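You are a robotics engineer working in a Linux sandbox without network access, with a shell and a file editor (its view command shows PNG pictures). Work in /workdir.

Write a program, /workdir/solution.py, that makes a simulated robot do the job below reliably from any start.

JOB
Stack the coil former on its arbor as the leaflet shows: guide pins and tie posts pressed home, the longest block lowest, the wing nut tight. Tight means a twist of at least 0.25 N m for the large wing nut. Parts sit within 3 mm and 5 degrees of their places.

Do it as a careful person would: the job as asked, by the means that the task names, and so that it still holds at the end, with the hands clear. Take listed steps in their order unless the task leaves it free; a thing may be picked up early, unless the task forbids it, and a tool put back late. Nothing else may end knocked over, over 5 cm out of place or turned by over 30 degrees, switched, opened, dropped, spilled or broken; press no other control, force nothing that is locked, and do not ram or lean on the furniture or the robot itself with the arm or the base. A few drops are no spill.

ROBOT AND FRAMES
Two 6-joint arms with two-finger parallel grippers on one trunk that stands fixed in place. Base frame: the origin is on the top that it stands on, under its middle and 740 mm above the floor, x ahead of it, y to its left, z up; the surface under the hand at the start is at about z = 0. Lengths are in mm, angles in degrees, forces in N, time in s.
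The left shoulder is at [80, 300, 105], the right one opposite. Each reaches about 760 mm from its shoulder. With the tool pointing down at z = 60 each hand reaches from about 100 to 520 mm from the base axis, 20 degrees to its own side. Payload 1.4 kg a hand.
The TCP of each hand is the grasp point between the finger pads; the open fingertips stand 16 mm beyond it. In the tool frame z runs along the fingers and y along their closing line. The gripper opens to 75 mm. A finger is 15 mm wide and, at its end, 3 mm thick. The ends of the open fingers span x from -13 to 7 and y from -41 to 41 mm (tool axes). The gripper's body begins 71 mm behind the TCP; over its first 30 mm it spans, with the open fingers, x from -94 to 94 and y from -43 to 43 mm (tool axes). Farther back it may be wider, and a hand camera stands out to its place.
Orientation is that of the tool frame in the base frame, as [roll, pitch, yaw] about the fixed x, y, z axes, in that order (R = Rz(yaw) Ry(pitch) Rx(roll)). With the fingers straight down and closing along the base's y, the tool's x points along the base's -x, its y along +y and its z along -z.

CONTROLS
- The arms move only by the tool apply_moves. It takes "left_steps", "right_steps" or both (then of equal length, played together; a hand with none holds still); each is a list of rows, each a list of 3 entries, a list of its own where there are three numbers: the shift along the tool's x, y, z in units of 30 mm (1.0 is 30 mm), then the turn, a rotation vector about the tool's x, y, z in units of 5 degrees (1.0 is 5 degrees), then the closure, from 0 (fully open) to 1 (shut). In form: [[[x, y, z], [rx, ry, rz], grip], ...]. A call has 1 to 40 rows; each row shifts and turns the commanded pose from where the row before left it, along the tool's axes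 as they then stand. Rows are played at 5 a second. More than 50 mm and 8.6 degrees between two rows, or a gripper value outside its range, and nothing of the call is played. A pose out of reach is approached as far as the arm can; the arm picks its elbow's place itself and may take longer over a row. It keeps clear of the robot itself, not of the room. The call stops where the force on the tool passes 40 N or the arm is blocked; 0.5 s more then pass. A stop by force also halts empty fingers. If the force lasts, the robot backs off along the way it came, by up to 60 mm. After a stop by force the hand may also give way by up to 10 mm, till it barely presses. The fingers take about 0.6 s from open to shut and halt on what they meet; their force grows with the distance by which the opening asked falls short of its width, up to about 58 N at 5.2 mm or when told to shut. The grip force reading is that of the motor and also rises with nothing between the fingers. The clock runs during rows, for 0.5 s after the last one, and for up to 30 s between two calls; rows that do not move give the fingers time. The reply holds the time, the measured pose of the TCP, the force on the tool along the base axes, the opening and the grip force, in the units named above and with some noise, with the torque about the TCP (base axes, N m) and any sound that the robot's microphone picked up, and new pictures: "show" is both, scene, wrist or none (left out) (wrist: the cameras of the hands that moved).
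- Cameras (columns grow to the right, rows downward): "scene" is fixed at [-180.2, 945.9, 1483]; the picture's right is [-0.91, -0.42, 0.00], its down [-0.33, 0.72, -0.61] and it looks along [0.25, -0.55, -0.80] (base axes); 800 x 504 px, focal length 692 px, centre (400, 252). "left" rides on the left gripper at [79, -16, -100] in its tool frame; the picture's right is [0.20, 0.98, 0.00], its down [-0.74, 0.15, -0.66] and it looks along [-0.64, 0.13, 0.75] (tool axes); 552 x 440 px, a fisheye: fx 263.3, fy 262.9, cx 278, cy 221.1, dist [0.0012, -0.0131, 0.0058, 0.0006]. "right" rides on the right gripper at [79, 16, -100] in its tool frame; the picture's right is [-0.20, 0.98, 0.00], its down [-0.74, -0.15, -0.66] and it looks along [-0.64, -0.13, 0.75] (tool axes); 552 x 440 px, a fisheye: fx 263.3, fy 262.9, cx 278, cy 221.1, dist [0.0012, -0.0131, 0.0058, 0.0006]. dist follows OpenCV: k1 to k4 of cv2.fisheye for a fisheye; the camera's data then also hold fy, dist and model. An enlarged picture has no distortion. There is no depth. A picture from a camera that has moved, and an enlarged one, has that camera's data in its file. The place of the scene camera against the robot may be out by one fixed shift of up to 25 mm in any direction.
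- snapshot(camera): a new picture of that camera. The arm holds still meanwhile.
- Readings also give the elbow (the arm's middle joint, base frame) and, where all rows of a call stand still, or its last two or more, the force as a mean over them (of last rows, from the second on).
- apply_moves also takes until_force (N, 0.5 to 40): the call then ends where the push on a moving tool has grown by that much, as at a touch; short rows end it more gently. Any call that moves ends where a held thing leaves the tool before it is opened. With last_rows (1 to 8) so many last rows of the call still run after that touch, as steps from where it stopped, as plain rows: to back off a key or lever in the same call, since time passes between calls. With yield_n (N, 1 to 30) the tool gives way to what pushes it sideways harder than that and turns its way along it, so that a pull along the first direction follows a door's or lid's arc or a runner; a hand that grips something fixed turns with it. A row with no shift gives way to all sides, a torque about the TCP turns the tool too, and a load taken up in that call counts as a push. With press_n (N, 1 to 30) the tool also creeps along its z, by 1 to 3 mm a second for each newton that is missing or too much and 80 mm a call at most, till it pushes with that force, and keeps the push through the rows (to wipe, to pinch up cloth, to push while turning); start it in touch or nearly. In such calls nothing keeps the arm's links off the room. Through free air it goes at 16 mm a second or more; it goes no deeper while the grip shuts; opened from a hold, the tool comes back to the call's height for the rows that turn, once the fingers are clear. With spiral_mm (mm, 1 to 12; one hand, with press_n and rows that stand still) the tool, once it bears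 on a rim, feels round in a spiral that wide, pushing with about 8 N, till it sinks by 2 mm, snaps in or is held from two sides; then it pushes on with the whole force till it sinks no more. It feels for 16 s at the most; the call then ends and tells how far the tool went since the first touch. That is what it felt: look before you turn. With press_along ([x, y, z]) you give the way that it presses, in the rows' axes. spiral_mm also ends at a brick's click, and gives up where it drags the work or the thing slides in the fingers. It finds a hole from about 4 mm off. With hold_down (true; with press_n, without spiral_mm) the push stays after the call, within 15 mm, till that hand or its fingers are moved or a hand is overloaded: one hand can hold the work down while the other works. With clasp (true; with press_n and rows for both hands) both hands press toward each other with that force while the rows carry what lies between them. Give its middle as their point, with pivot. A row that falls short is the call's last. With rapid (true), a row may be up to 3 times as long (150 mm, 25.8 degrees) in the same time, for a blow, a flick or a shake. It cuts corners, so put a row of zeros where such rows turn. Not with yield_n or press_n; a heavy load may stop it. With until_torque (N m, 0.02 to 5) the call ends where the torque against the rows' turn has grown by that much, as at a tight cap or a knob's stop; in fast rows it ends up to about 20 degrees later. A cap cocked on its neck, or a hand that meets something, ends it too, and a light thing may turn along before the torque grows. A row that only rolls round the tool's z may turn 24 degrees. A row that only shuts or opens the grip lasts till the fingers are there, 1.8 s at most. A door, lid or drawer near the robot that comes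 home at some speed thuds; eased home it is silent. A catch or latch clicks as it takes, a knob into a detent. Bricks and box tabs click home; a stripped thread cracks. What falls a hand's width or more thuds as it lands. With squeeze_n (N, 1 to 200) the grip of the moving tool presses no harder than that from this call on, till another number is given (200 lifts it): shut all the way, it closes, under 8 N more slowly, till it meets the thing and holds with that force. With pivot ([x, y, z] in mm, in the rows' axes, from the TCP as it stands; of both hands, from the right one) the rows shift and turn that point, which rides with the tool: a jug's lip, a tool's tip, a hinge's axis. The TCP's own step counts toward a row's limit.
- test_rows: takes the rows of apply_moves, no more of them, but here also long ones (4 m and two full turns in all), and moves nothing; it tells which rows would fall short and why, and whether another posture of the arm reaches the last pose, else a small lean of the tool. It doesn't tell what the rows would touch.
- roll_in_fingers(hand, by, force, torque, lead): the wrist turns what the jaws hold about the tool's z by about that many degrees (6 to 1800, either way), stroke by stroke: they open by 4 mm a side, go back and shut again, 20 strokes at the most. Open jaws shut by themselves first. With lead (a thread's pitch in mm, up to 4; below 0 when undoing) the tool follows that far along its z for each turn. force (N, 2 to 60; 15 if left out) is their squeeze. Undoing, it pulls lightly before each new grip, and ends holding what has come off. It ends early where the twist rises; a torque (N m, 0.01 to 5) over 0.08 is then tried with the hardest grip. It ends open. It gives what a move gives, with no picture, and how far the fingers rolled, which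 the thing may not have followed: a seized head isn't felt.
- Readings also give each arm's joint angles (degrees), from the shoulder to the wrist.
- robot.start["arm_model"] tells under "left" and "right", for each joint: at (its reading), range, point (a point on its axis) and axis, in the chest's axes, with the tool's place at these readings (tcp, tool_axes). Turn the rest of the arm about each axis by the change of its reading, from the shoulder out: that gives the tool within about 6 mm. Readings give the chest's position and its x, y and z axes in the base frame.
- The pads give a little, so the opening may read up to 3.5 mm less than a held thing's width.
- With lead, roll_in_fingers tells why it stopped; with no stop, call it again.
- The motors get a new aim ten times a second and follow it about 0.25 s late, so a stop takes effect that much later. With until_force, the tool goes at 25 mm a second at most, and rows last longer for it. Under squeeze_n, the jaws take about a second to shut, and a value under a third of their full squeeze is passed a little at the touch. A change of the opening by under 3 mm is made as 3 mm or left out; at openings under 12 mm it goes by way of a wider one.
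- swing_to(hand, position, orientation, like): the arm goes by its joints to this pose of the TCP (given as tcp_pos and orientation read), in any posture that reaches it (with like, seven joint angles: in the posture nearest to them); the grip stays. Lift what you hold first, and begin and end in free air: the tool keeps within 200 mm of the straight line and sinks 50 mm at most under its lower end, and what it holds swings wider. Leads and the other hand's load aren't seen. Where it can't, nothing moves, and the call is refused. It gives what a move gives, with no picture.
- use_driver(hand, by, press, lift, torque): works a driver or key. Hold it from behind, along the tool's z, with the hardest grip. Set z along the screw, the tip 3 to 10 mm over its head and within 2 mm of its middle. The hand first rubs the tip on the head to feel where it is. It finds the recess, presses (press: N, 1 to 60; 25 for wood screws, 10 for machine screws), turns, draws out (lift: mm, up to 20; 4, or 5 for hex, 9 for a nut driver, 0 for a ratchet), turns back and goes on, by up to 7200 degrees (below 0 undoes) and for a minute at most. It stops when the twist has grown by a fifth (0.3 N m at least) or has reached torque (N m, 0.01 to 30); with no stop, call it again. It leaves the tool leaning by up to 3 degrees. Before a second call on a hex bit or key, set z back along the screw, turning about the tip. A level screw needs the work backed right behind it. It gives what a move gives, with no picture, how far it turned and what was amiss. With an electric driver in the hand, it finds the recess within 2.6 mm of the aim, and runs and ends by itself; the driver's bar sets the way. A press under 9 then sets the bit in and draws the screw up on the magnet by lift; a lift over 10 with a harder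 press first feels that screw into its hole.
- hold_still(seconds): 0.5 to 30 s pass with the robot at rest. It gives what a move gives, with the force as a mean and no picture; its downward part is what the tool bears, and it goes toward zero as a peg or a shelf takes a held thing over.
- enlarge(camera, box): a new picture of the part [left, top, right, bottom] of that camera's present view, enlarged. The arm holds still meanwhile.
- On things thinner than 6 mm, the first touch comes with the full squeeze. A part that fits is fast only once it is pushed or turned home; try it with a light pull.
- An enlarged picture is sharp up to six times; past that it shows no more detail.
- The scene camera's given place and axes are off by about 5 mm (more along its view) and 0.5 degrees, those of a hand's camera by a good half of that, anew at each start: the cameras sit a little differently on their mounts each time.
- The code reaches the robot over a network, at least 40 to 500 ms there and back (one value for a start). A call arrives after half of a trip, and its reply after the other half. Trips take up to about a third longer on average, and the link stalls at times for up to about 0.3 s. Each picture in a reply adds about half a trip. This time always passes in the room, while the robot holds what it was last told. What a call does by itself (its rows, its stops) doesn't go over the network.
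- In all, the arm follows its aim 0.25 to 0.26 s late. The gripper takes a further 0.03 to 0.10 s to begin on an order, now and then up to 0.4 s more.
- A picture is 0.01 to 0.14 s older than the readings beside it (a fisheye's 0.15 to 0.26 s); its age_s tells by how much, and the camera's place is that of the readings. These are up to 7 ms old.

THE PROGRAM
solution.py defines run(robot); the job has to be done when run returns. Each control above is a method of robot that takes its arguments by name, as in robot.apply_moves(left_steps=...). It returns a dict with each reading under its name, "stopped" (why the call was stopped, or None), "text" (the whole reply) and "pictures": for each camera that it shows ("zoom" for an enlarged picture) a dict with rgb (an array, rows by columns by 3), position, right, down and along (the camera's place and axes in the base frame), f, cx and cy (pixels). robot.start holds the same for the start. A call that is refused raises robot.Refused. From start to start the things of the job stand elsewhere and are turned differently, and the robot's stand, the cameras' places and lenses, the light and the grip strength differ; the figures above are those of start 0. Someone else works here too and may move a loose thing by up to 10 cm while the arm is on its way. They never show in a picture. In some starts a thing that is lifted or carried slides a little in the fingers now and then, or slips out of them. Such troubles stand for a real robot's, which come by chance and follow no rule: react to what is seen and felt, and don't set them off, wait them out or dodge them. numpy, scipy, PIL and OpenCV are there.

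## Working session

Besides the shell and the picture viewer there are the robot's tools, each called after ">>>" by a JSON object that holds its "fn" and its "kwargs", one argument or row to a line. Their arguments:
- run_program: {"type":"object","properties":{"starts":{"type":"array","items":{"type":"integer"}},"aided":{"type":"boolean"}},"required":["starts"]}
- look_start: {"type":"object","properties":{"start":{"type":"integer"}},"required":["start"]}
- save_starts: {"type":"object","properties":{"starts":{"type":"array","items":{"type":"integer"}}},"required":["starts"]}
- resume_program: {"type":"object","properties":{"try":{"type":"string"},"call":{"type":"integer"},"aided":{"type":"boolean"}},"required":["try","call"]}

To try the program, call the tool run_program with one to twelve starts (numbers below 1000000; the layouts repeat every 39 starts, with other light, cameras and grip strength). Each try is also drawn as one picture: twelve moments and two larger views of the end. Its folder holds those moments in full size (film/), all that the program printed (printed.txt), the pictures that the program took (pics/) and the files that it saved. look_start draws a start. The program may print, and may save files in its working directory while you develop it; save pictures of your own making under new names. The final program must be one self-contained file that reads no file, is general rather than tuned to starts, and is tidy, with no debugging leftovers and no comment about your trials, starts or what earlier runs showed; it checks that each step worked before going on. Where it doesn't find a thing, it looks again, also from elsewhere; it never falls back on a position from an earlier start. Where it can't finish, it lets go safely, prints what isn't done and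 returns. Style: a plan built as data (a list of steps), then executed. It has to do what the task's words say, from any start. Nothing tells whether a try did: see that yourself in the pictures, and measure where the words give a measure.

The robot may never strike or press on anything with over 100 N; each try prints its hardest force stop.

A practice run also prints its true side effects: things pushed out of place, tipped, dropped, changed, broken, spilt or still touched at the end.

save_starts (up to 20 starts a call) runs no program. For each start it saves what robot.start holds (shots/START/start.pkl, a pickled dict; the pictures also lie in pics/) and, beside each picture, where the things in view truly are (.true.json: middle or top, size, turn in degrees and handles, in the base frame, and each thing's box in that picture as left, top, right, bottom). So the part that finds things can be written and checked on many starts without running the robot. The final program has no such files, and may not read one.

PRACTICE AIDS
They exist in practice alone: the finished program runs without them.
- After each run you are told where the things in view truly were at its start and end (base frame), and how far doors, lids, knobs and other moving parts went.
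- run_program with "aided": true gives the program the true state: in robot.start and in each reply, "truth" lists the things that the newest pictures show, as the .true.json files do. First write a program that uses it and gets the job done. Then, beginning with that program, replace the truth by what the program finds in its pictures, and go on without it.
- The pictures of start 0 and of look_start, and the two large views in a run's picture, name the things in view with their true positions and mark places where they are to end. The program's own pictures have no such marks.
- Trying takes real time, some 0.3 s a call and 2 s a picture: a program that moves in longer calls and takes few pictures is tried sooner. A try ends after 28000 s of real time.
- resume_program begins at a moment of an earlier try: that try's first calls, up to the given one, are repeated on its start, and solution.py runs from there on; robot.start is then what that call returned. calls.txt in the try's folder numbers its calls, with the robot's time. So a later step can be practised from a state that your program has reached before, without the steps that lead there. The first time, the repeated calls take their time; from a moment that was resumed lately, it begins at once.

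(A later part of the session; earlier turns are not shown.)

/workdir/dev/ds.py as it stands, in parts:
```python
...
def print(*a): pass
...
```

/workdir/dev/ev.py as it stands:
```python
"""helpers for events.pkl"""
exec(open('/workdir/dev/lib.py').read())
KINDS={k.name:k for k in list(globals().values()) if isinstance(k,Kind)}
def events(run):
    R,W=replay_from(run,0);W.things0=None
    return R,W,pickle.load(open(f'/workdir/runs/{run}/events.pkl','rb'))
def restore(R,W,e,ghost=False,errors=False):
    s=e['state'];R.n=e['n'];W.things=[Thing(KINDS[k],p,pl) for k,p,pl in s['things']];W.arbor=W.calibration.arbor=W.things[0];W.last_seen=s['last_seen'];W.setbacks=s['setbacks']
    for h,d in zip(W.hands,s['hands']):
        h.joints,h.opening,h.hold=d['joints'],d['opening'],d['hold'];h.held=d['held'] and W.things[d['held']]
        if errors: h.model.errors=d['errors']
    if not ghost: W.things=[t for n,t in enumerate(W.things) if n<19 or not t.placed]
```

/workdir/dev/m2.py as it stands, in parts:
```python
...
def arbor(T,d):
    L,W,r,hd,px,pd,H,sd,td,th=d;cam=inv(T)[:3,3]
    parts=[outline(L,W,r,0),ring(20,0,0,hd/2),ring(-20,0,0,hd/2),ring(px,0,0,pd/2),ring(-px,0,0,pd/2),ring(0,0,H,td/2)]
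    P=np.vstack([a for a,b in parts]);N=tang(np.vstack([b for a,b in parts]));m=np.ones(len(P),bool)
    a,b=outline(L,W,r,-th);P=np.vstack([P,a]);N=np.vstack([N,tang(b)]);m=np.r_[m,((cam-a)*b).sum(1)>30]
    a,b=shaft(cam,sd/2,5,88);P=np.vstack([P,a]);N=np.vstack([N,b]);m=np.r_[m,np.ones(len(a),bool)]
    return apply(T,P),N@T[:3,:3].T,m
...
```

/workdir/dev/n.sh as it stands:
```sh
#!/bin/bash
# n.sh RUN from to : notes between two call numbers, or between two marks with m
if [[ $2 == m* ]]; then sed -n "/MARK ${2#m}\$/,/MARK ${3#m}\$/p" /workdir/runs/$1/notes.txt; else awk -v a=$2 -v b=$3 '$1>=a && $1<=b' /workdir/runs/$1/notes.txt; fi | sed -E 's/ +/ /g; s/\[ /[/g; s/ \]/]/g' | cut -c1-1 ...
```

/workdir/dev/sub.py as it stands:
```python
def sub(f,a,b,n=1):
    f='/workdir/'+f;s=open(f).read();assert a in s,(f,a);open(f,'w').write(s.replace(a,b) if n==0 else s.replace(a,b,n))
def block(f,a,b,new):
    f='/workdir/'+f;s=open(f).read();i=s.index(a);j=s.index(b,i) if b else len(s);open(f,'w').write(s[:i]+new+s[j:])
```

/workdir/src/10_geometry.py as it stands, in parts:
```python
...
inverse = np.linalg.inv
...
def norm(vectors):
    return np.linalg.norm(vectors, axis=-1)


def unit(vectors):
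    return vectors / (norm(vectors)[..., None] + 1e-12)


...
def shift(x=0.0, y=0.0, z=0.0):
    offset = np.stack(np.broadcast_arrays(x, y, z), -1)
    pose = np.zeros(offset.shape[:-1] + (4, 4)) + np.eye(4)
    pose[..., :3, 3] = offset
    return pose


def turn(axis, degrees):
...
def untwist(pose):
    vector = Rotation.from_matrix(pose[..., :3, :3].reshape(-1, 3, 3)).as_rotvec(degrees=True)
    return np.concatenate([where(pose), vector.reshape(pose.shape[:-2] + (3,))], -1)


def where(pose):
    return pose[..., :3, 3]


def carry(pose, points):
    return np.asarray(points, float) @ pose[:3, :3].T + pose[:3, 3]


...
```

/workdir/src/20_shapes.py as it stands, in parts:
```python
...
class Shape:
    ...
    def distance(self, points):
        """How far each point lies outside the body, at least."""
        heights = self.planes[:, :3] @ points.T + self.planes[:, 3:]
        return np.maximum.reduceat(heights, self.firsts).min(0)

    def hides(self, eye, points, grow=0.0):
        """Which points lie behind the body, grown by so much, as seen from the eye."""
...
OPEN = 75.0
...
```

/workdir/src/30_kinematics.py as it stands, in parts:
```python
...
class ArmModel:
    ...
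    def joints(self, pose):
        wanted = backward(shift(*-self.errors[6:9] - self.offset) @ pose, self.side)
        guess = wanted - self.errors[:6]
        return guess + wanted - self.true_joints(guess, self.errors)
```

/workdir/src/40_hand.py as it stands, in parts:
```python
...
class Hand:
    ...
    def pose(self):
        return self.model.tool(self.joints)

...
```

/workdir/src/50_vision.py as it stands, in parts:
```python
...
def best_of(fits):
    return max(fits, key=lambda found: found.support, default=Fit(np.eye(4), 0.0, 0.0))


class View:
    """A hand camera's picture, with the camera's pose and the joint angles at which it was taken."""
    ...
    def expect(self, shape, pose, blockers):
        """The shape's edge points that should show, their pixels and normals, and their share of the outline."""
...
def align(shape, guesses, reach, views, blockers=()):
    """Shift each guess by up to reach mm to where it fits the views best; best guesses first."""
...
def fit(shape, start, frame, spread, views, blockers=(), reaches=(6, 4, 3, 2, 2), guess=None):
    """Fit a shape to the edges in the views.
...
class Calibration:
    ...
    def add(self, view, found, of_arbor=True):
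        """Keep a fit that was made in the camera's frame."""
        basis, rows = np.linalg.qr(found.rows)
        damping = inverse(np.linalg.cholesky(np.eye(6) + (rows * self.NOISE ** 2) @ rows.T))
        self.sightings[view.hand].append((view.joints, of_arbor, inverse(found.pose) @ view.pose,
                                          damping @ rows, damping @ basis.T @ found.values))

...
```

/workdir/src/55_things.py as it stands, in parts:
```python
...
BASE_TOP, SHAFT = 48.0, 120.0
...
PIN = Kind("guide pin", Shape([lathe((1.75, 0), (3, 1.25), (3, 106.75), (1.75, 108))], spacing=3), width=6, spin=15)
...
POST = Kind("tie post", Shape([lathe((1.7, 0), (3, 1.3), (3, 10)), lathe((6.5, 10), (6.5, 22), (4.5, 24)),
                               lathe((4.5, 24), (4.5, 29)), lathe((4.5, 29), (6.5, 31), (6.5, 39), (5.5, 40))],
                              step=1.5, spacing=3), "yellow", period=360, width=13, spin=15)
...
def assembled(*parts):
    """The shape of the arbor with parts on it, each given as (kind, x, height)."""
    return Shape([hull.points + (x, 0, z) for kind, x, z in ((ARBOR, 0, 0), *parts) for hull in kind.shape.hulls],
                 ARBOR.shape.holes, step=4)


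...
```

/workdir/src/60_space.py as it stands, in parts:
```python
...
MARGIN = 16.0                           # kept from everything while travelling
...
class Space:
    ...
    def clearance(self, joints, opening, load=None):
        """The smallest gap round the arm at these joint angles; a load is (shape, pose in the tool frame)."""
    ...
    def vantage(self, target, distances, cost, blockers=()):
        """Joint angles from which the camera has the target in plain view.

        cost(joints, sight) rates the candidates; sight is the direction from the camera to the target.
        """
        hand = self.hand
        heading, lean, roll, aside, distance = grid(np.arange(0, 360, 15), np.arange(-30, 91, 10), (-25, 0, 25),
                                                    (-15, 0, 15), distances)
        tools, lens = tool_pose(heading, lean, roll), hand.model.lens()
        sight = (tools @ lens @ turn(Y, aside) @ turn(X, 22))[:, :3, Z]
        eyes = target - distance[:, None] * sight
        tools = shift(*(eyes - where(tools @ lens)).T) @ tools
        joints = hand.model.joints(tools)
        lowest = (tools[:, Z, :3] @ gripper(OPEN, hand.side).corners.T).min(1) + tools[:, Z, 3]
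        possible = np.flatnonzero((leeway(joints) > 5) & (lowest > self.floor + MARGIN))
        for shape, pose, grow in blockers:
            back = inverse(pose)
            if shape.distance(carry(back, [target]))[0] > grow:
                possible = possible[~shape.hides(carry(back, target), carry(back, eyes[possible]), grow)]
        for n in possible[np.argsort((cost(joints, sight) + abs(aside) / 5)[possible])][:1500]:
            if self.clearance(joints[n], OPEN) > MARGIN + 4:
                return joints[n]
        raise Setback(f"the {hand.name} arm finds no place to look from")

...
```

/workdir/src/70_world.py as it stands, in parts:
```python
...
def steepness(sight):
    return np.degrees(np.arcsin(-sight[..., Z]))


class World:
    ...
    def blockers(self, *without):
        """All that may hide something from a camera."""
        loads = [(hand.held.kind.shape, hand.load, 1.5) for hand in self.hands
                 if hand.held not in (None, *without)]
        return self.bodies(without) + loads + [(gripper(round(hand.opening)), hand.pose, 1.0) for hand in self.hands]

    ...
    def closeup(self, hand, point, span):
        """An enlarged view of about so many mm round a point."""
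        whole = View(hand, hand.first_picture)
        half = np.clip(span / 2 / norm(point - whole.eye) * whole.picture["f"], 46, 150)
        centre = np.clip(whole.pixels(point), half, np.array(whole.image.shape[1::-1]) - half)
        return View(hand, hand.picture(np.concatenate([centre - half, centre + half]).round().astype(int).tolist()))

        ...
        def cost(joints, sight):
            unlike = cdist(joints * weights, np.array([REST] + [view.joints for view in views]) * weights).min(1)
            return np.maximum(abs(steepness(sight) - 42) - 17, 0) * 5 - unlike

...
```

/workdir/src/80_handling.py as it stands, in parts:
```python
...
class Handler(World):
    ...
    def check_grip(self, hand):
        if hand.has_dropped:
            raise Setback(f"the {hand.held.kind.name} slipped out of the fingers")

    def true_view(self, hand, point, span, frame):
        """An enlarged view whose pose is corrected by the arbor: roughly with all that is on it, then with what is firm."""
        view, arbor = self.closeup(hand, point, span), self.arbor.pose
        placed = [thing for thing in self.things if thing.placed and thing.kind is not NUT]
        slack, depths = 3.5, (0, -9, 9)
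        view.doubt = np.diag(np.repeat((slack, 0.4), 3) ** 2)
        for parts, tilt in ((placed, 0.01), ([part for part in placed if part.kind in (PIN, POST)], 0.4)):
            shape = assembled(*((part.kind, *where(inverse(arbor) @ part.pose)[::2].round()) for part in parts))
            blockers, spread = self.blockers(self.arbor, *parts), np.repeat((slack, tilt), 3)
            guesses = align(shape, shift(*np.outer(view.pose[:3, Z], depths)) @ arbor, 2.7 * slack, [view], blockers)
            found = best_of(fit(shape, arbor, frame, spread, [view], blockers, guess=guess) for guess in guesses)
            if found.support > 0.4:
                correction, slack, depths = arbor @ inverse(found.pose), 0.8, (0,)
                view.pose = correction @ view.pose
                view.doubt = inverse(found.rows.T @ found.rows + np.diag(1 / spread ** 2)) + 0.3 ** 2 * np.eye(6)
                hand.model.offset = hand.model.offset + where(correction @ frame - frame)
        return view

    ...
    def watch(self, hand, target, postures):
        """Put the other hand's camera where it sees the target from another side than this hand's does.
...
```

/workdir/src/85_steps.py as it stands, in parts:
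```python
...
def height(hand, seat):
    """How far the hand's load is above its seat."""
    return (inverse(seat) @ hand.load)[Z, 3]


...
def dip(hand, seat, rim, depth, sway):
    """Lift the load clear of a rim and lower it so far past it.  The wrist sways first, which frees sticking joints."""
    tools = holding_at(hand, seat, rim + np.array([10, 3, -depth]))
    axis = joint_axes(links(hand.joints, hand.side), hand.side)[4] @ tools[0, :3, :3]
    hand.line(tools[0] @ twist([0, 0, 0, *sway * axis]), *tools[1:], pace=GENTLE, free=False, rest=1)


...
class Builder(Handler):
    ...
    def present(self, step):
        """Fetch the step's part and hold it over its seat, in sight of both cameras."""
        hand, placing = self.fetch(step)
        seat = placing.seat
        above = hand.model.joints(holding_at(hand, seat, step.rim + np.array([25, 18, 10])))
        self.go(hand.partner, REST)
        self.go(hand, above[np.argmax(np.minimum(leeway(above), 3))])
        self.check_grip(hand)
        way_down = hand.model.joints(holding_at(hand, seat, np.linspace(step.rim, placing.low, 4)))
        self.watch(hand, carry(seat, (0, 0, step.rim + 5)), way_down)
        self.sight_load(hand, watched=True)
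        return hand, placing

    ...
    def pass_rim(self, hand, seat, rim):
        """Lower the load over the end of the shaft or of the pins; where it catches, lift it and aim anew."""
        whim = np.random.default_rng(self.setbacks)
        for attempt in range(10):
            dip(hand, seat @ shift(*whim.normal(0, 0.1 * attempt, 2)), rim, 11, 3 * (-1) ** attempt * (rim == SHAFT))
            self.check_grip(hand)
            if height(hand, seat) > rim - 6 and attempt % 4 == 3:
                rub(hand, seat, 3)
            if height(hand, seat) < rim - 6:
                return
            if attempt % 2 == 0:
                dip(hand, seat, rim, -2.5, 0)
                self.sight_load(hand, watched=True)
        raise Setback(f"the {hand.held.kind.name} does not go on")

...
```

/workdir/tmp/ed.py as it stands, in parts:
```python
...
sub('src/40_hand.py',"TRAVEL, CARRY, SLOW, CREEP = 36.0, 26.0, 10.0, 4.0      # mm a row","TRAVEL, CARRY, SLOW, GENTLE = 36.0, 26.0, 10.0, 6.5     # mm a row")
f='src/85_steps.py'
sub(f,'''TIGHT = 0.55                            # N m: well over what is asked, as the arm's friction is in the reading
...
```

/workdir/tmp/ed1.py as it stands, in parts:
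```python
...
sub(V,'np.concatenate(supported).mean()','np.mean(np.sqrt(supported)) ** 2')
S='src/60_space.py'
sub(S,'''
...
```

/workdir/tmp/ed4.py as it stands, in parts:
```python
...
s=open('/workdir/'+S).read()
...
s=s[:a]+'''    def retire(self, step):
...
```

View /workdir/tmp/s.png

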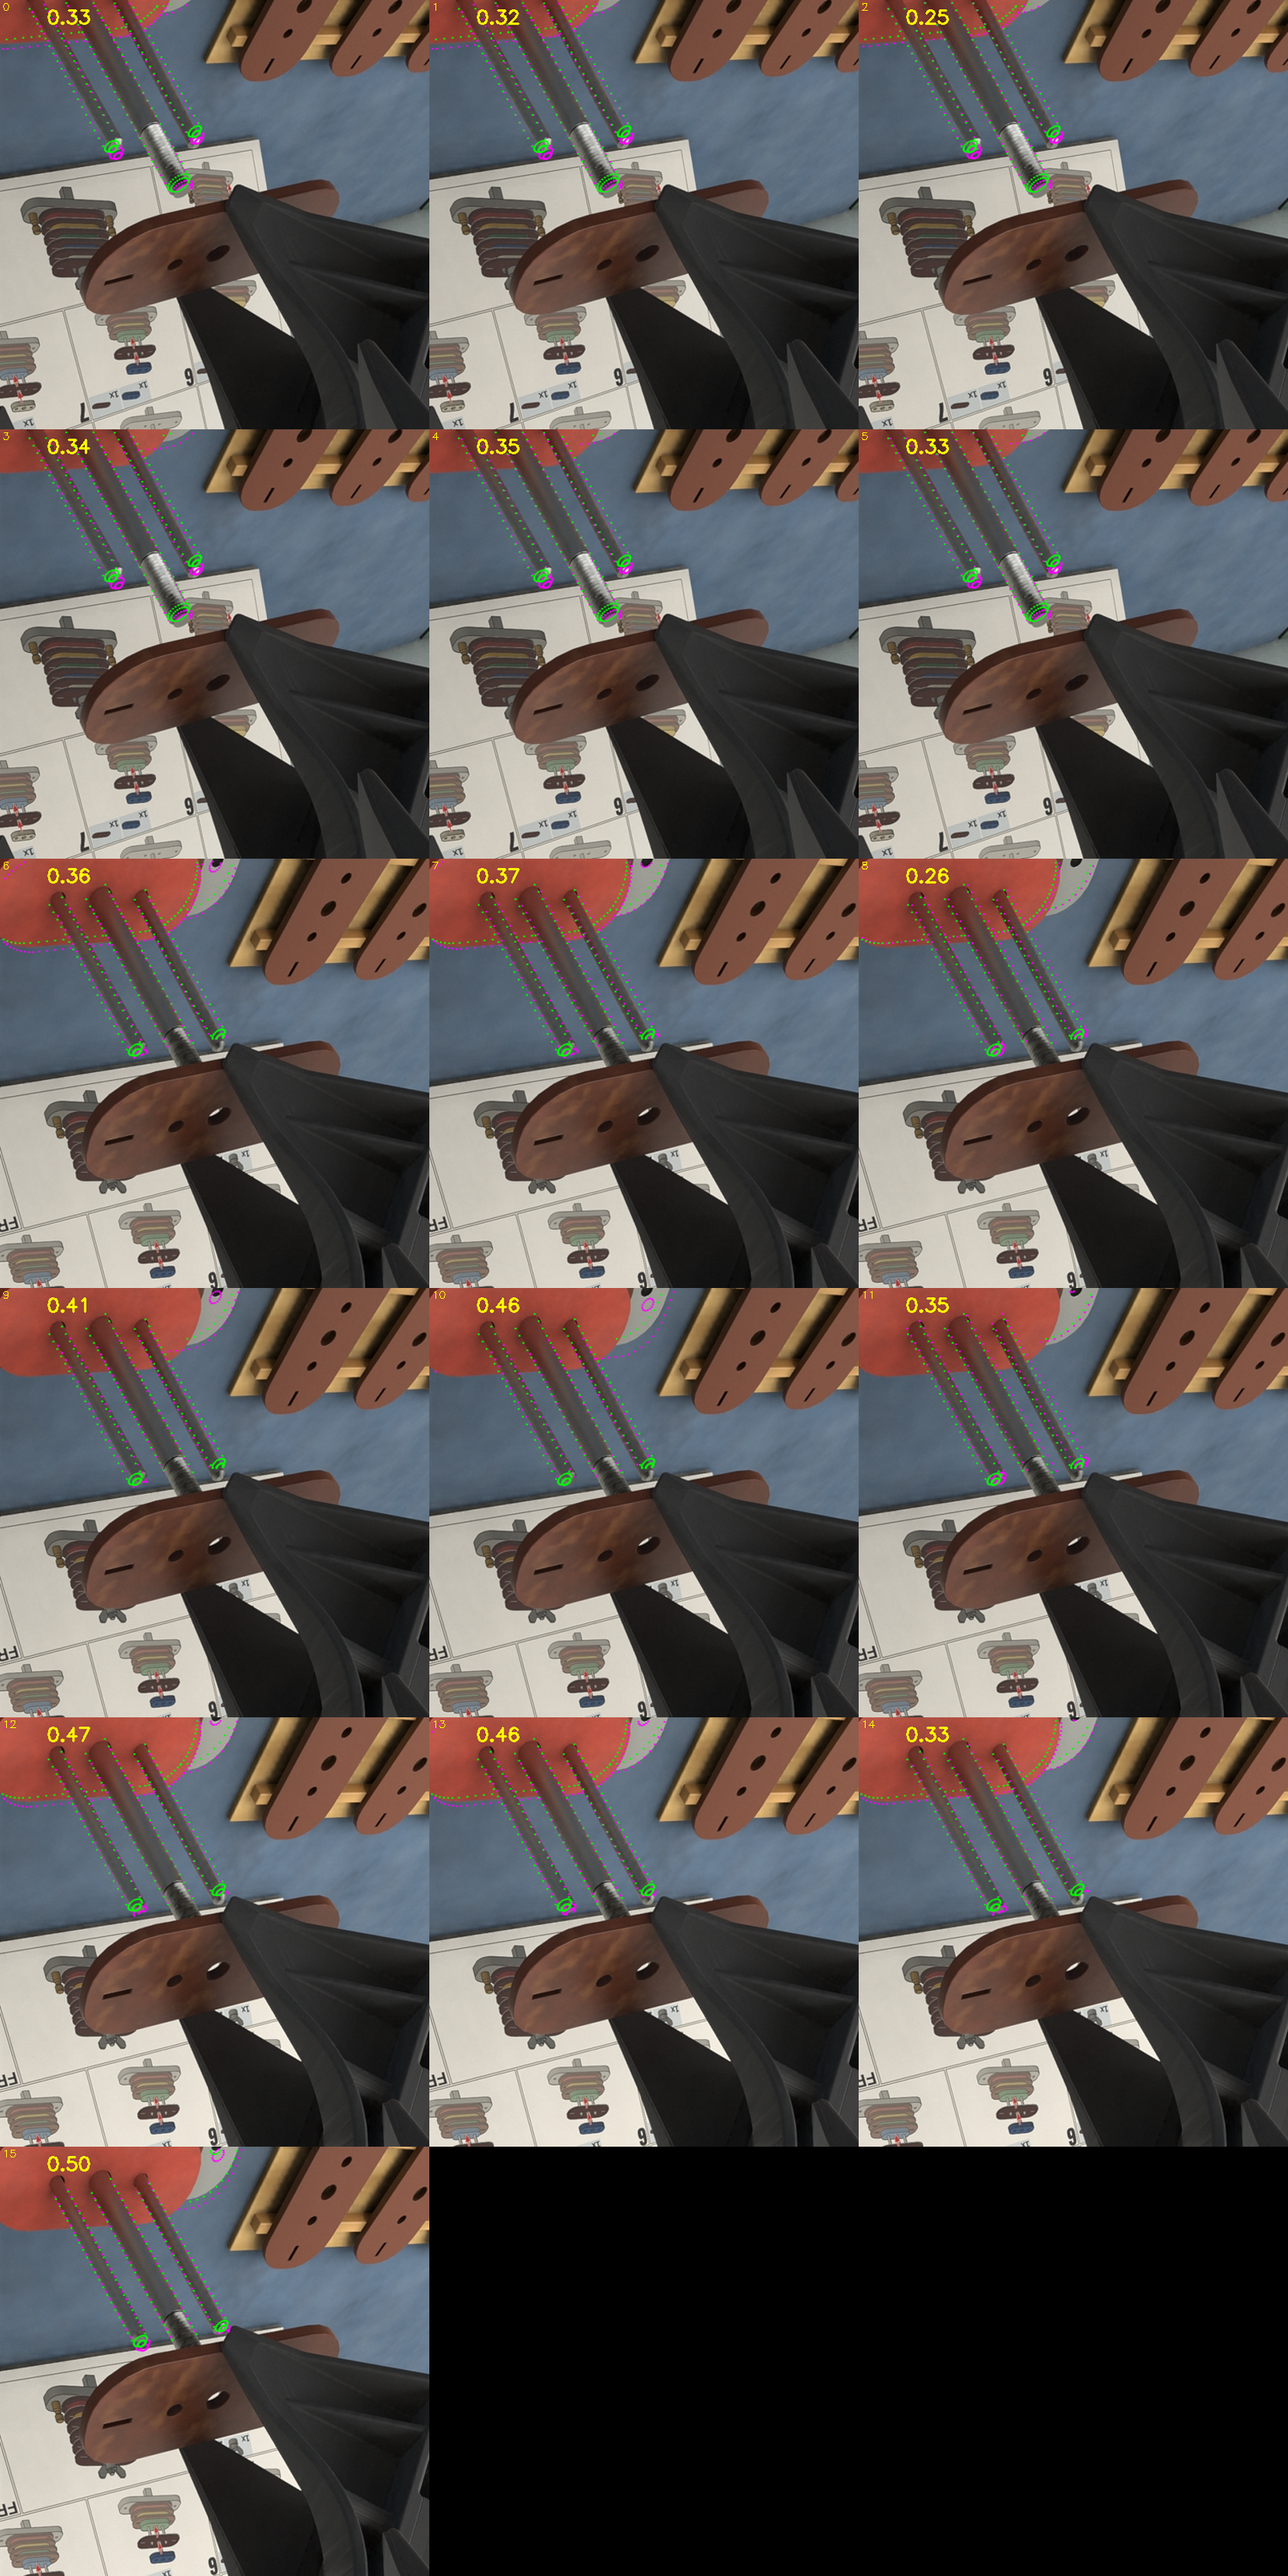

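```bash
cd /workdir && export OMP_NUM_THREADS=1 && ls runs/027_start233 | head -30 | tr '\n' ' '; cat > tmp/b.py <<'E'
exec(open('/workdir/dev/ev.py').read())
R,W,EV=events(sys.argv[1])
for e in EV:
    if e['what']=='sight_load' and e['watched'] and (e['n']<int(sys.argv[2])):
        restore(R,W,e,errors=True);h=W.hands[e['hand']];out=[]
        for g in W.hands:
            v=W.closeup(g,where(h.load),150);A=W.arbor.pose
            parts=[t for t in W.things if t.placed and t.kind in(PIN,POST)]
            shape=assembled(*((p.kind,*where(inverse(A)@p.pose)[::2].round()) for p in parts));bl=W.blockers(W.arbor,*parts)
            G=align(shape,[shift(*v.pose[:3,Z]*d)@A@turn(Z,y) for y in range(-9,10,3) for d in(-6,0,6)],9,[v],bl)[:5]
            fr=A@shift(z=60);F=best_of(fit(shape,A,fr,(4,4,4,.7,.7,8),[v],bl,guess=q) for q in G)
            out.append((round(float(F.support),2),untwist(inverse(fr)@F.pose@shift(z=60)).round(1)))
        print(e['n'],e['step'],*out[0],*out[1])
E
python3 tmp/b.py 027_start233 230
```

```text
calls.txt events.pkl film film.png log.pkl notes.txt pics printed.txt solution.py state_0.pkl state_1.pkl state_13.pkl state_14.pkl state_15.pkl state_16.pkl state_2.pkl state_3.pkl state_4.pkl state_c.pkl world.pkl 70 0 0.84 [-2.3 -1.1  1.3 -0.6  0.5 -0.9] 0.88 [-0.7 -0.4  0.9 -0.1 -0.4  0.1]
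73 0 0.82 [-1.7 -1.1  1.1 -0.6  0.5 -0.6] 0.93 [-0.8  0.5  0.9 -0.2 -0.4  0. ]
76 0 0.82 [-1.2  0.2  2.3 -0.2  0.2 -0.2] 0.93 [-1.   0.1  2.2 -0.2 -0.6  0.1]
80 0 0.8 [-1.6 -0.9  1.2 -0.6  0.4 -0.6] 0.92 [-1.4  0.6  0.9 -0.2 -0.4  0.1]
98 1 0.84 [-1.3 -1.9  1.1 -0.4  0.4 -0.4] 0.87 [ 1.2  3.5  0.3  0.2 -0.4  0.3]
101 1 0.9 [-0.4 -2.8  1.  -0.4  0.3 -0.2] 0.85 [ 1.   3.7  0.3  0.2 -0.4  0.4]
127 2 0.71 [ 0.5 -0.1 -0.6 -0.1  1.3  0.4] 0.75 [ 1.7 -1.5  1.5 -0.  -0.4  0.5]
131 2 0.79 [-3.1 -0.6  1.4  0.1 -0.3  0. ] 0.76 [ 1.6 -1.3  1.6 -0.  -0.4  0.3]
155 3 0.78 [ 0.4  0.2  0.7 -0.2  0.6  0.1] 0.82 [ 2.  -2.1  2.5  0.4 -0.3 -0.8]
159 3 0.76 [-1.3 -0.3  0.6 -0.1  0.6  0.1] 0.79 [ 2.  -2.4  2.4 -0.  -0.3 -0.7]
181 4 0.59 [-1.6 -0.6  1.5 -0.2 -0.5 -0.2] 0.47 [ 2.  -2.7 -0.8  0.7  0.1 -6.9]
185 4 0.55 [-1.  -2.4  2.   1.6  0.  -0.1] 0.51 [ 2.3 -3.  -1.3  0.4  0.7 -6.2]
190 4 0.49 [-0.6 -2.   1.6  1.3 -0.  -0.3] 0.48 [ 2.7 -3.6 -0.8 -0.5 -0.1 -5.8]
197 4 0.55 [-1.4 -2.1  1.6  1.1  0.3 -0.1] 0.59 [ 3.3 -4.6 -2.   0.5  0.4 -3.9]
202 4 0.5 [-2.5 -1.4 -0.6  1.   0.5 -3.3] 0.59 [ 3.7 -5.1 -2.5  0.6  0.3 -3.6]
209 4 0.58 [-1.1 -1.9  0.9  0.8  0.7 -0.1] 0.62 [ 2.6 -3.4 -0.9  0.3  0.3 -2.8]
218 4 0.47 [ 0.4 -0.6  0.  -0.7  1.3 -1.1] 0.77 [ 1.6 -0.5  1.8 -0.3 -0.2  0.1]
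223 4 0.56 [-3.5 -1.6 -0.2  0.7  0.5 -3.3] 0.8 [ 1.2 -0.7  1.5 -0.3 -0.5  0.2]
228 4 0.6 [-1.6 -0.6  0.4 -0.5  0.7 -0.6] 0.83 [ 1.4 -0.7  1.  -0.3 -0.6  0.2]
```

```bash
cd /workdir && export OMP_NUM_THREADS=1 && sed -i 's/^R,W,EV=events(sys.argv\[1\])/R,W,EV=events(sys.argv[1]);IM=[]/; s/(e\[.n.\]<int(sys.argv\[2\]))/str(e["n"]) in sys.argv[2:]/; s/^            out.append/            IM.append(draw(v,[(shape,F.pose)],1,bl));out.append/' tmp/b.py && echo "sheet(IM[::2]+IM[1::2],'/workdir/tmp/s.png',len(IM)//2,520)" >> tmp/b.py && python3 tmp/b.py 027_start233 159 181 218
```

```text
159 3 0.76 [-1.3 -0.3  0.6 -0.1  0.6  0.1] 0.79 [ 2.  -2.4  2.4 -0.  -0.3 -0.7]
181 4 0.59 [-1.6 -0.6  1.5 -0.2 -0.5 -0.2] 0.47 [ 2.  -2.7 -0.8  0.7  0.1 -6.9]
218 4 0.47 [ 0.4 -0.6  0.  -0.7  1.3 -1.1] 0.77 [ 1.6 -0.5  1.8 -0.3 -0.2  0.1]
```

View /workdir/tmp/s.png

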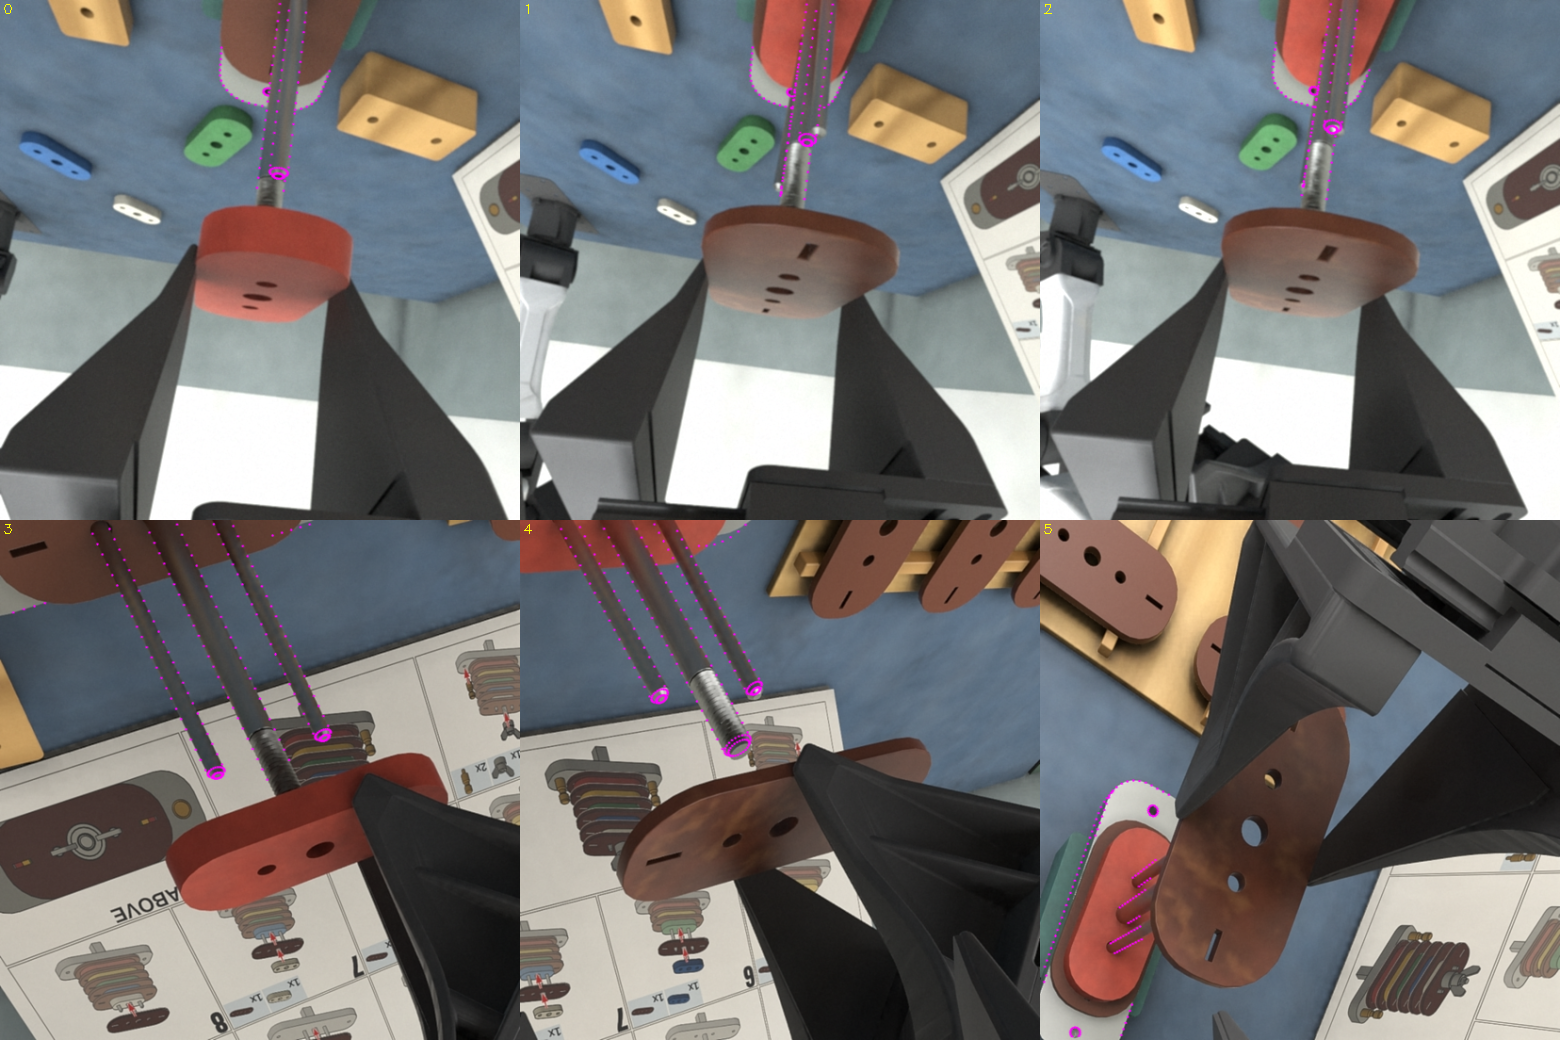

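```bash
cd /workdir && cat tmp/x3.py tmp/x4.py
```

```text
exec(open('/workdir/dev/ev.py').read())
_j=join;SUP=[]
def join(*a): F=_j(*a);SUP.append(F.support);return F
ALL=[]
for run in sys.argv[1:]:
    R,W,EV=events('027_start'+run);hold=None;pend=[];cnt={};t0=time.process_time();ns=0
    for e in EV:
        if e['what']=='watch':
            hold=None
            for h in W.hands: h.model.offset=np.zeros(3)
        if e['what']=='sight_load' and not e['watched']: pend=[]
        if e['what']=='sight_load' and e['watched']:
            cnt[e['step']]=cnt.get(e['step'],0)+1
            if cnt[e['step']]>5 and run!='233': pend=[];hold=None;continue
            restore(R,W,e);hand=W.hands[e['hand']];SUP.clear();ns+=1
            if hold is not None: hand.hold=hold
            try: W.sight_load(hand,True)
            except Setback: pass
            hold=hand.hold;old=e['after']['hands'][e['hand']]['hold'] if 'after' in e else e['state']['hands'][e['hand']]['hold']
            seat=e['seat'];pend.append((e['n'],max(SUP),hold,old,hand.model.offset))
            ALL.append((int(run),e['step'],e['n'],max(SUP),-1,*untwist(inverse(seat)@hand.load),*untwist(inverse(seat)@shift(*-hand.model.offset)@hand.pose@old)))
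        if e['what']=='pass' or e['what']=='leave' and e['step'] in(0,1,13,14):
            q=e['joints'] if e['what']=='pass' else e['state']['hands'][e['hand']]['joints']
            T=shift(*-hand.model.offset)@hand.model.tool(q)
            for n,sup,new,old,off in pend: ALL.append((int(run),e['step'],n,sup,e.get('rim',0),*untwist(inverse(seat)@shift(*off)@T@new),*untwist(inverse(seat)@T@old)))
    print(run,ns,(time.process_time()-t0)/ns)
np.save(f'/workdir/tmp/y{sys.argv[1]}.npy',np.array(ALL))
import numpy as np
np.set_printoptions(precision=2,suppress=True,linewidth=200)
A=np.vstack([np.load('/workdir/tmp/y208.npy'),np.load('/workdir/tmp/y225.npy')])
for st in((0,1),(2,3,4),(13,14),(15,)):
    B=A[np.isin(A[:,1],st)];print(st,'support',np.percentile(B[B[:,4]<0,3],[0,5,25,50,90]))
    for rim in(120,98,0):
        C=B[B[:,4]==rim]
        for nm,m in(('233',C[:,0]==233),('rest',C[:,0]!=233)):
            D=C[m]
            if len(D): print('  ',rim,nm,len(D),'new',np.sqrt((D[:,[5,6,8,9,10]]**2).mean(0)),'old',np.sqrt((D[:,[11,12,14,15,16]]**2).mean(0)))
```

```bash
cd /workdir && export OMP_NUM_THREADS=1 && sed -i 's/hand.model.offset=np.zeros(3)/hand.model.offset=np.zeros(3)/' tmp/x3.py && runx(){ (python3 tmp/x3.py 208 210 213 218 219 222 224 >/dev/null &  python3 tmp/x3.py 225 226 227 230 233 | tail -1; wait; sleep 1); python3 tmp/x4.py; }; time runx; cp src/80_handling.py tmp/keep.py; sed -i 's/if part.kind in (PIN, POST)\]/if part.kind is POST]/' src/80_handling.py; runx; cp tmp/keep.py src/80_handling.py
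```

```text
233 42 1.2489381790476188
(0, 1) support [0.51 0.68 0.79 0.85 0.91]
   0 233 6 new [1.31 0.75 0.44 0.47 0.25] old [0.91 0.47 0.29 0.11 0.34]
   0 rest 69 new [1.54 1.24 0.4  0.84 1.09] old [1.52 1.12 0.3  0.8  0.58]
(2, 3, 4) support [0.53 0.65 0.74 0.79 0.93]
   120 233 7 new [0.77 1.09 0.53 0.56 2.14] old [0.73 1.44 0.2  0.17 0.87]
   120 rest 33 new [0.63 0.62 0.57 0.24 0.96] old [0.71 0.6  0.24 0.22 0.34]
   98 233 9 new [0.68 1.05 0.51 0.41 1.85] old [0.67 1.24 0.32 0.43 0.99]
   98 rest 34 new [0.54 0.9  0.48 0.3  0.88] old [0.61 0.69 0.2  0.23 0.33]
(13, 14) support [0.64 0.66 0.73 0.78 0.84]
   0 233 6 new [0.85 1.04 0.34 1.12 0.78] old [0.72 0.94 0.5  0.8  0.17]
   0 rest 42 new [1.12 1.17 0.86 0.97 1.43] old [1.07 1.3  0.53 0.81 0.43]
(15,) support [0.39 0.42 0.64 0.69 0.76]
   120 233 1 new [1.45 4.25 1.9  0.08 4.3 ] old [1.97 0.51 0.01 0.14 0.28]
   120 rest 7 new [0.48 0.83 1.77 0.63 0.86] old [0.8  0.55 0.41 0.39 0.29]
233 42 1.0505532159523807
(0, 1) support [0.51 0.68 0.79 0.85 0.9 ]
   0 233 6 new [1.31 0.75 0.44 0.47 0.25] old [0.91 0.47 0.29 0.11 0.34]
   0 rest 69 new [1.54 1.25 0.4  0.84 1.09] old [1.52 1.12 0.3  0.8  0.58]
(2, 3, 4) support [0.67 0.74 0.77 0.79 0.92]
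   120 233 7 new [0.61 0.91 0.59 0.57 2.14] old [0.73 1.44 0.2  0.17 0.87]
   120 rest 33 new [0.52 0.59 0.56 0.26 0.9 ] old [0.71 0.6  0.24 0.22 0.34]
   98 233 9 new [0.72 0.8  0.59 0.39 1.79] old [0.67 1.24 0.32 0.43 0.99]
   98 rest 34 new [0.52 0.82 0.47 0.27 0.82] old [0.61 0.69 0.2  0.23 0.33]
(13, 14) support [0.63 0.67 0.72 0.77 0.84]
   0 233 6 new [0.81 0.95 0.33 1.11 0.76] old [0.72 0.94 0.5  0.8  0.17]
   0 rest 42 new [1.12 1.21 0.84 0.95 1.42] old [1.07 1.3  0.53 0.81 0.43]
(15,) support [0.39 0.42 0.65 0.7  0.78]
   120 233 1 new [1.37 1.39 0.15 0.02 1.26] old [1.97 0.51 0.01 0.14 0.28]
   120 rest 7 new [0.47 1.   1.75 0.68 0.85] old [0.8  0.55 0.41 0.39 0.29]
real	2m15.476s
user	4m16.652s
sys	0m1.437s
```

```bash
cd /workdir && export OMP_NUM_THREADS=1 && cat > tmp/e.py <<'E'
exec(open('dev/sub.py').read())
sub('src/80_handling.py','([part for part in placed if part.kind in (PIN, POST)], 0.4)','([], 0.4)')
sub('src/80_handling.py','roughly with all that is on it, then with what is firm.','first with all that is on it, then by itself.')
block('src/85_steps.py','''        """Lower the load over the end''','''            self.check_grip(hand)
            if height(hand, seat) > rim - 6''','''        """Lower the load over the end of the shaft, or of the pins, which may lean; where it catches, aim anew."""
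        whim = np.random.default_rng(self.setbacks)
        for attempt in range(10):
            if rim == SHAFT:
                dip(hand, seat @ shift(*whim.normal(0, 0.1 * attempt, 2)), rim, 11, 3 * (-1) ** attempt)
            else:
                dip(hand, seat @ turn(Z, attempt // 2 * 2.2 * (-1) ** attempt), rim, 11, 0)
''')
E
python3 tmp/e.py; dev/n.sh 027_start213 m15 m16 | cut -c1-120;  dev/n.sh 027_start230 m15 m16 | cut -c1-120
```

```text
498 1135s MARK 15
498 1135s choose wing nut right 5 lean -60 [-6. 10. 9.] at [158. -123. 11.]
501 1144s again 0.8 [-1.7 0.2 -0.9 0.6 -0.2 0.7]
505 1154s load 0.44 [0.7 0.3 -3. -0.3 2.2 0.8] w 22.4
505 1154s placing 13 low 105.0
510 1168s load 0.35 [-0. -0. 0. -0. -0. 0.] w 22.4 at [-1.4 0.8 142.9 0.4 0.3 -0.2] F -1.44
510 1168s Setback: the wing nut does not show well in the fingers.
511 1168s load 0.48 [-2.3 -0.6 9.5 -0.3 17. 0.1] w 22.4
511 1168s placing 8 low 102.0
514 1188s Setback: the left arm finds no place to look from.
516 1189s load 0.46 [-0.6 -0.2 1.2 -0.3 1.8 0.] w 22.4
516 1189s placing 8 low 102.0
517 1192s Setback: the left arm finds no place to look from.
518 1194s Setback: there is no place to take the wing nut anew.
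519 1194s load 0.47 [-2.2 -1.6 2.7 -0.1 -1.2 1.4] w 22.4
519 1194s placing 7 low 99.0
521 1204s Setback: the left arm finds no place to look from.
523 1206s load 0.54 [-0.2 -0.2 0.3 0.2 -0.3 0.6] w 22.4
523 1206s placing 7 low 99.0
524 1209s Setback: the left arm finds no place to look from.
525 1211s Setback: there is no place to take the wing nut anew.
526 1211s load 0.51 [-3.3 -0.6 0.8 -1.1 11.9 0.9] w 22.4
526 1211s placing 5 low 99.0
532 1238s load 0.32 [0. 0. -0. -0. -0. 0.] w 22.4 at [-0.2 1.3 145.1 0. 0.3 0.1] F -1.64
532 1238s Setback: the wing nut does not show well in the fingers.
533 1238s load 0.48 [-0.1 -0.4 0.1 -1. -0.3 0.1] w 22.4
533 1238s placing 6 low 99.0
537 1251s load 0.29 [0. 0. -0. -0. 0. 0.] w 22.4 at [-0.3 1.3 144.9 -0.2 1.2 -0.5] F -1.64
537 1251s Setback: the wing nut does not show well in the fingers.
537 1251s Stopped: the wing nut was given up. Not done: stack wing nut, screw_down wing nut.
543 1275s again 0.89 [-5.3 4.8 -1.3 -0. 0.8 -163.3]
543 1275s put down at [280. 40. 0.]
275 570s MARK 15
275 570s choose wing nut left 12 lean -60 [0. 11. 9.] at [218. 27. 9.]
278 577s again 0.86 [1.3 1.6 -2.9 1.3 -0.1 -0.1]
283 589s load 0.73 [-1.6 0.3 -0.8 0.1 0.1 -0.6] w 23.9
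283 589s placing 10 low 108.0
284 596s Setback: the right arm finds no place to look from.
287 598s load 0.82 [-0.4 0.1 0.6 0.2 0.7 -0.] w 23.9
287 598s placing 13 low 105.0
287 598s Setback: the right arm finds no place to look from.
288 598s load 0.84 [0. 0. -0. -0.1 0. -0.1] w 23.9
288 598s placing 13 low 105.0
288 598s Setback: the right arm finds no place to look from.
293 618s again 0.78 [-5.5 -1.6 -2.7 -10. 6. 22.]
293 618s put down at [218. -40. 15.]
293 618s choose wing nut right 16 lean -60 [6. 10. 9.] at [203. -36. 13.]
296 631s again 0.82 [-0.1 -0.9 -0.3 -0.5 0. 0.]
300 641s load 0.78 [0.4 -0.8 -0.6 -3.5 -0.5 3.1] w 22.4
300 641s placing 8 low 105.0
305 654s load 0.65 [-0.3 1. 1.4 -1.1 0.1 0.3] w 22.4 at [-0.9 -0.1 143.6 0.6 0.2 -1.1] F -1.38
306 658s dip 120.0 11 [-1.3 0.9 120.5 -1.7 1.8 -0.5] F 2.8
307 660s dip 120.0 -2.5 [-2.4 2.5 122.2 -0.1 0.6 -0.3] F 0.3
309 660s load 0.54 [-0.6 -0.7 -1.4 0.1 0.6 0.1] w 22.4 at [-1.2 3.4 122.4 -0.7 0.7 -0.3] F 0.3
310 665s dip 120.0 11 [-2.4 -0.2 120.4 -1.5 1.2 -0.7] F 3.6
311 668s dip 120.0 11 [1.1 -0.9 118.9 -1.4 1.1 -0.2] F 2.1
312 670s dip 120.0 -2.5 [-1.8 -0.2 121.1 -0.8 -0.1 -0.2] F 1.3
314 670s load 0.49 [-0.9 0.1 -0.5 0. -0.3 -0.1] w 22.4 at [-1.4 0.7 120.5 -0.5 -0.2 -0.2] F 1.3
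315 674s dip 120.0 11 [-1.1 1.2 119.9 -0.6 1.1 -0.3] F 2.8
315 674s rub 3
321 687s seated 0.4 [0. 0. 99. 0. 0. -0.]
321 687s Setback: the wing nut does not show on the arbor.
327 704s seated 0.73 [-0.4 -0.7 97.6 -0.3 -0.1 135.5]
327 704s MARK 16
```

```bash
cd /workdir && export OMP_NUM_THREADS=1 && cat > tmp/e.py <<'E'
exec(open('dev/sub.py').read())
block('src/60_space.py','''        for shape, pose, grow in blockers:
            back = inverse(pose)
            if shape.distance(carry(back, [target]))''','''            if self.clearance(joints[n], OPEN) > MARGIN + 4''','''        costs = (cost(joints, sight) + abs(aside) / 5)[possible]
        for shape, pose, grow in blockers:
            back = inverse(pose)
            costs += 100 * shape.hides(carry(back, target), carry(back, eyes[possible]), grow)
        for n in possible[np.argsort(costs)][:2500]:
''')
sub('src/60_space.py','"""Joint angles from which the camera has the target in plain view.','"""Joint angles from which the camera has the target in view, if possible past the blockers.')
E
python3 tmp/e.py; cat > tmp/a.py <<'E'
exec(open('/workdir/dev/ev.py').read())
for run in sys.argv[1:]:
  R,W,EV=events('027_start'+run);seen=set()
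  for e in EV:
    if e['what']=='watch' and e['step'] in (13,15) and (e['step'],e['state']['setbacks']%3) not in seen:
        seen.add((e['step'],e['state']['setbacks']%3))
        restore(R,W,e,True,True);h=W.hands[e['hand']];g=h.partner;t0=time.process_time()
        W.go=lambda hand,q,o=None:setattr(hand,'joints',q)
        try: W.watch(h,e['target'],e['postures'])
        except Setback as s: print(run,s);continue
        t=time.process_time()-t0;h.joints=e['postures'][0];g.opening=75;out=[]
        for k in(h,g):
            v=View(k,k.first_picture);s=unit(e['target']-v.eye);out+=[round(v.expect(h.held.kind.shape,h.load,W.blockers(h.held))[3],2),round(steepness(s)),round(norm(e['target']-v.eye))];s0=s if k is h else s0
        print(run,e['step'],e['n'],'own',*out[:3],'other',*out[3:],'angle',round(np.degrees(np.arccos(s@s0))),'t',round(t,1))
E
python3 tmp/a.py 208 210 213 219 224 225 226 227 230 233
```

```text
208 13 226 own 0.7 1 141 other 0.42 46 300 angle 104 t 0.5
208 15 292 own 0.84 64 140 other 0.87 37 215 angle 76 t 0.1
210 13 266 own 0.42 76 168 other 0.64 46 300 angle 54 t 0.2
210 15 439 own 0.91 80 129 other 0.91 28 300 angle 71 t 0.2
213 13 445 own 0.58 14 144 other 0.58 29 300 angle 88 t 0.1
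213 15 506 own 0.89 67 133 other 0.89 28 300 angle 83 t 0.1
213 15 514 own 0.88 81 140 other 0.84 73 300 angle 21 t 0.4
213 15 517 own 0.88 82 141 other 0.82 73 300 angle 21 t 0.5
219 13 233 own 0.57 10 139 other 0.27 42 300 angle 104 t 0.1
219 15 291 own 0.85 64 136 other 0.88 28 300 angle 86 t 0.1
224 13 201 own 0.66 4 137 other 0.21 49 300 angle 108 t 0.1
224 15 267 own 0.15 -37 144 other 0.92 31 215 angle 147 t 0.1
224 15 277 own 0.18 -37 146 other 0.96 68 215 angle 122 t 0.1
225 13 210 own 0.65 -5 137 other 0.22 41 300 angle 106 t 0.1
225 15 279 own 0.05 -41 142 other 0.92 31 300 angle 143 t 0.1
225 15 285 own 0.04 -42 143 other 0.92 70 250 angle 135 t 0.1
226 13 210 own 0.66 5 137 other 0.6 29 300 angle 89 t 0.1
226 15 381 own 0.94 73 134 other 0.95 50 250 angle 52 t 0.1
226 15 417 own 0.93 76 133 other 0.88 15 250 angle 77 t 0.1
227 13 210 own 0.66 4 144 other 0.48 46 300 angle 102 t 0.1
227 15 248 own 0.15 -38 146 other 0.91 28 300 angle 135 t 0.1
230 13 195 own 0.48 71 168 other 0.53 46 300 angle 59 t 0.1
230 13 212 own 0.49 72 167 other 0.64 14 250 angle 83 t 0.1
230 15 284 own 0.85 66 139 other 0.73 28 300 angle 65 t 0.6
230 15 287 own 0.85 66 140 other 0.71 9 300 angle 84 t 1.5
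230 15 288 own 0.84 66 139 other 0.71 9 300 angle 83 t 0.5
233 13 363 own 0.58 11 148 other 0.58 25 250 angle 94 t 0.1
233 15 419 own 0.11 -37 147 other 0.89 28 250 angle 135 t 0.1
233 15 430 own 0.13 -37 147 other 0.95 49 215 angle 140 t 0.1
```

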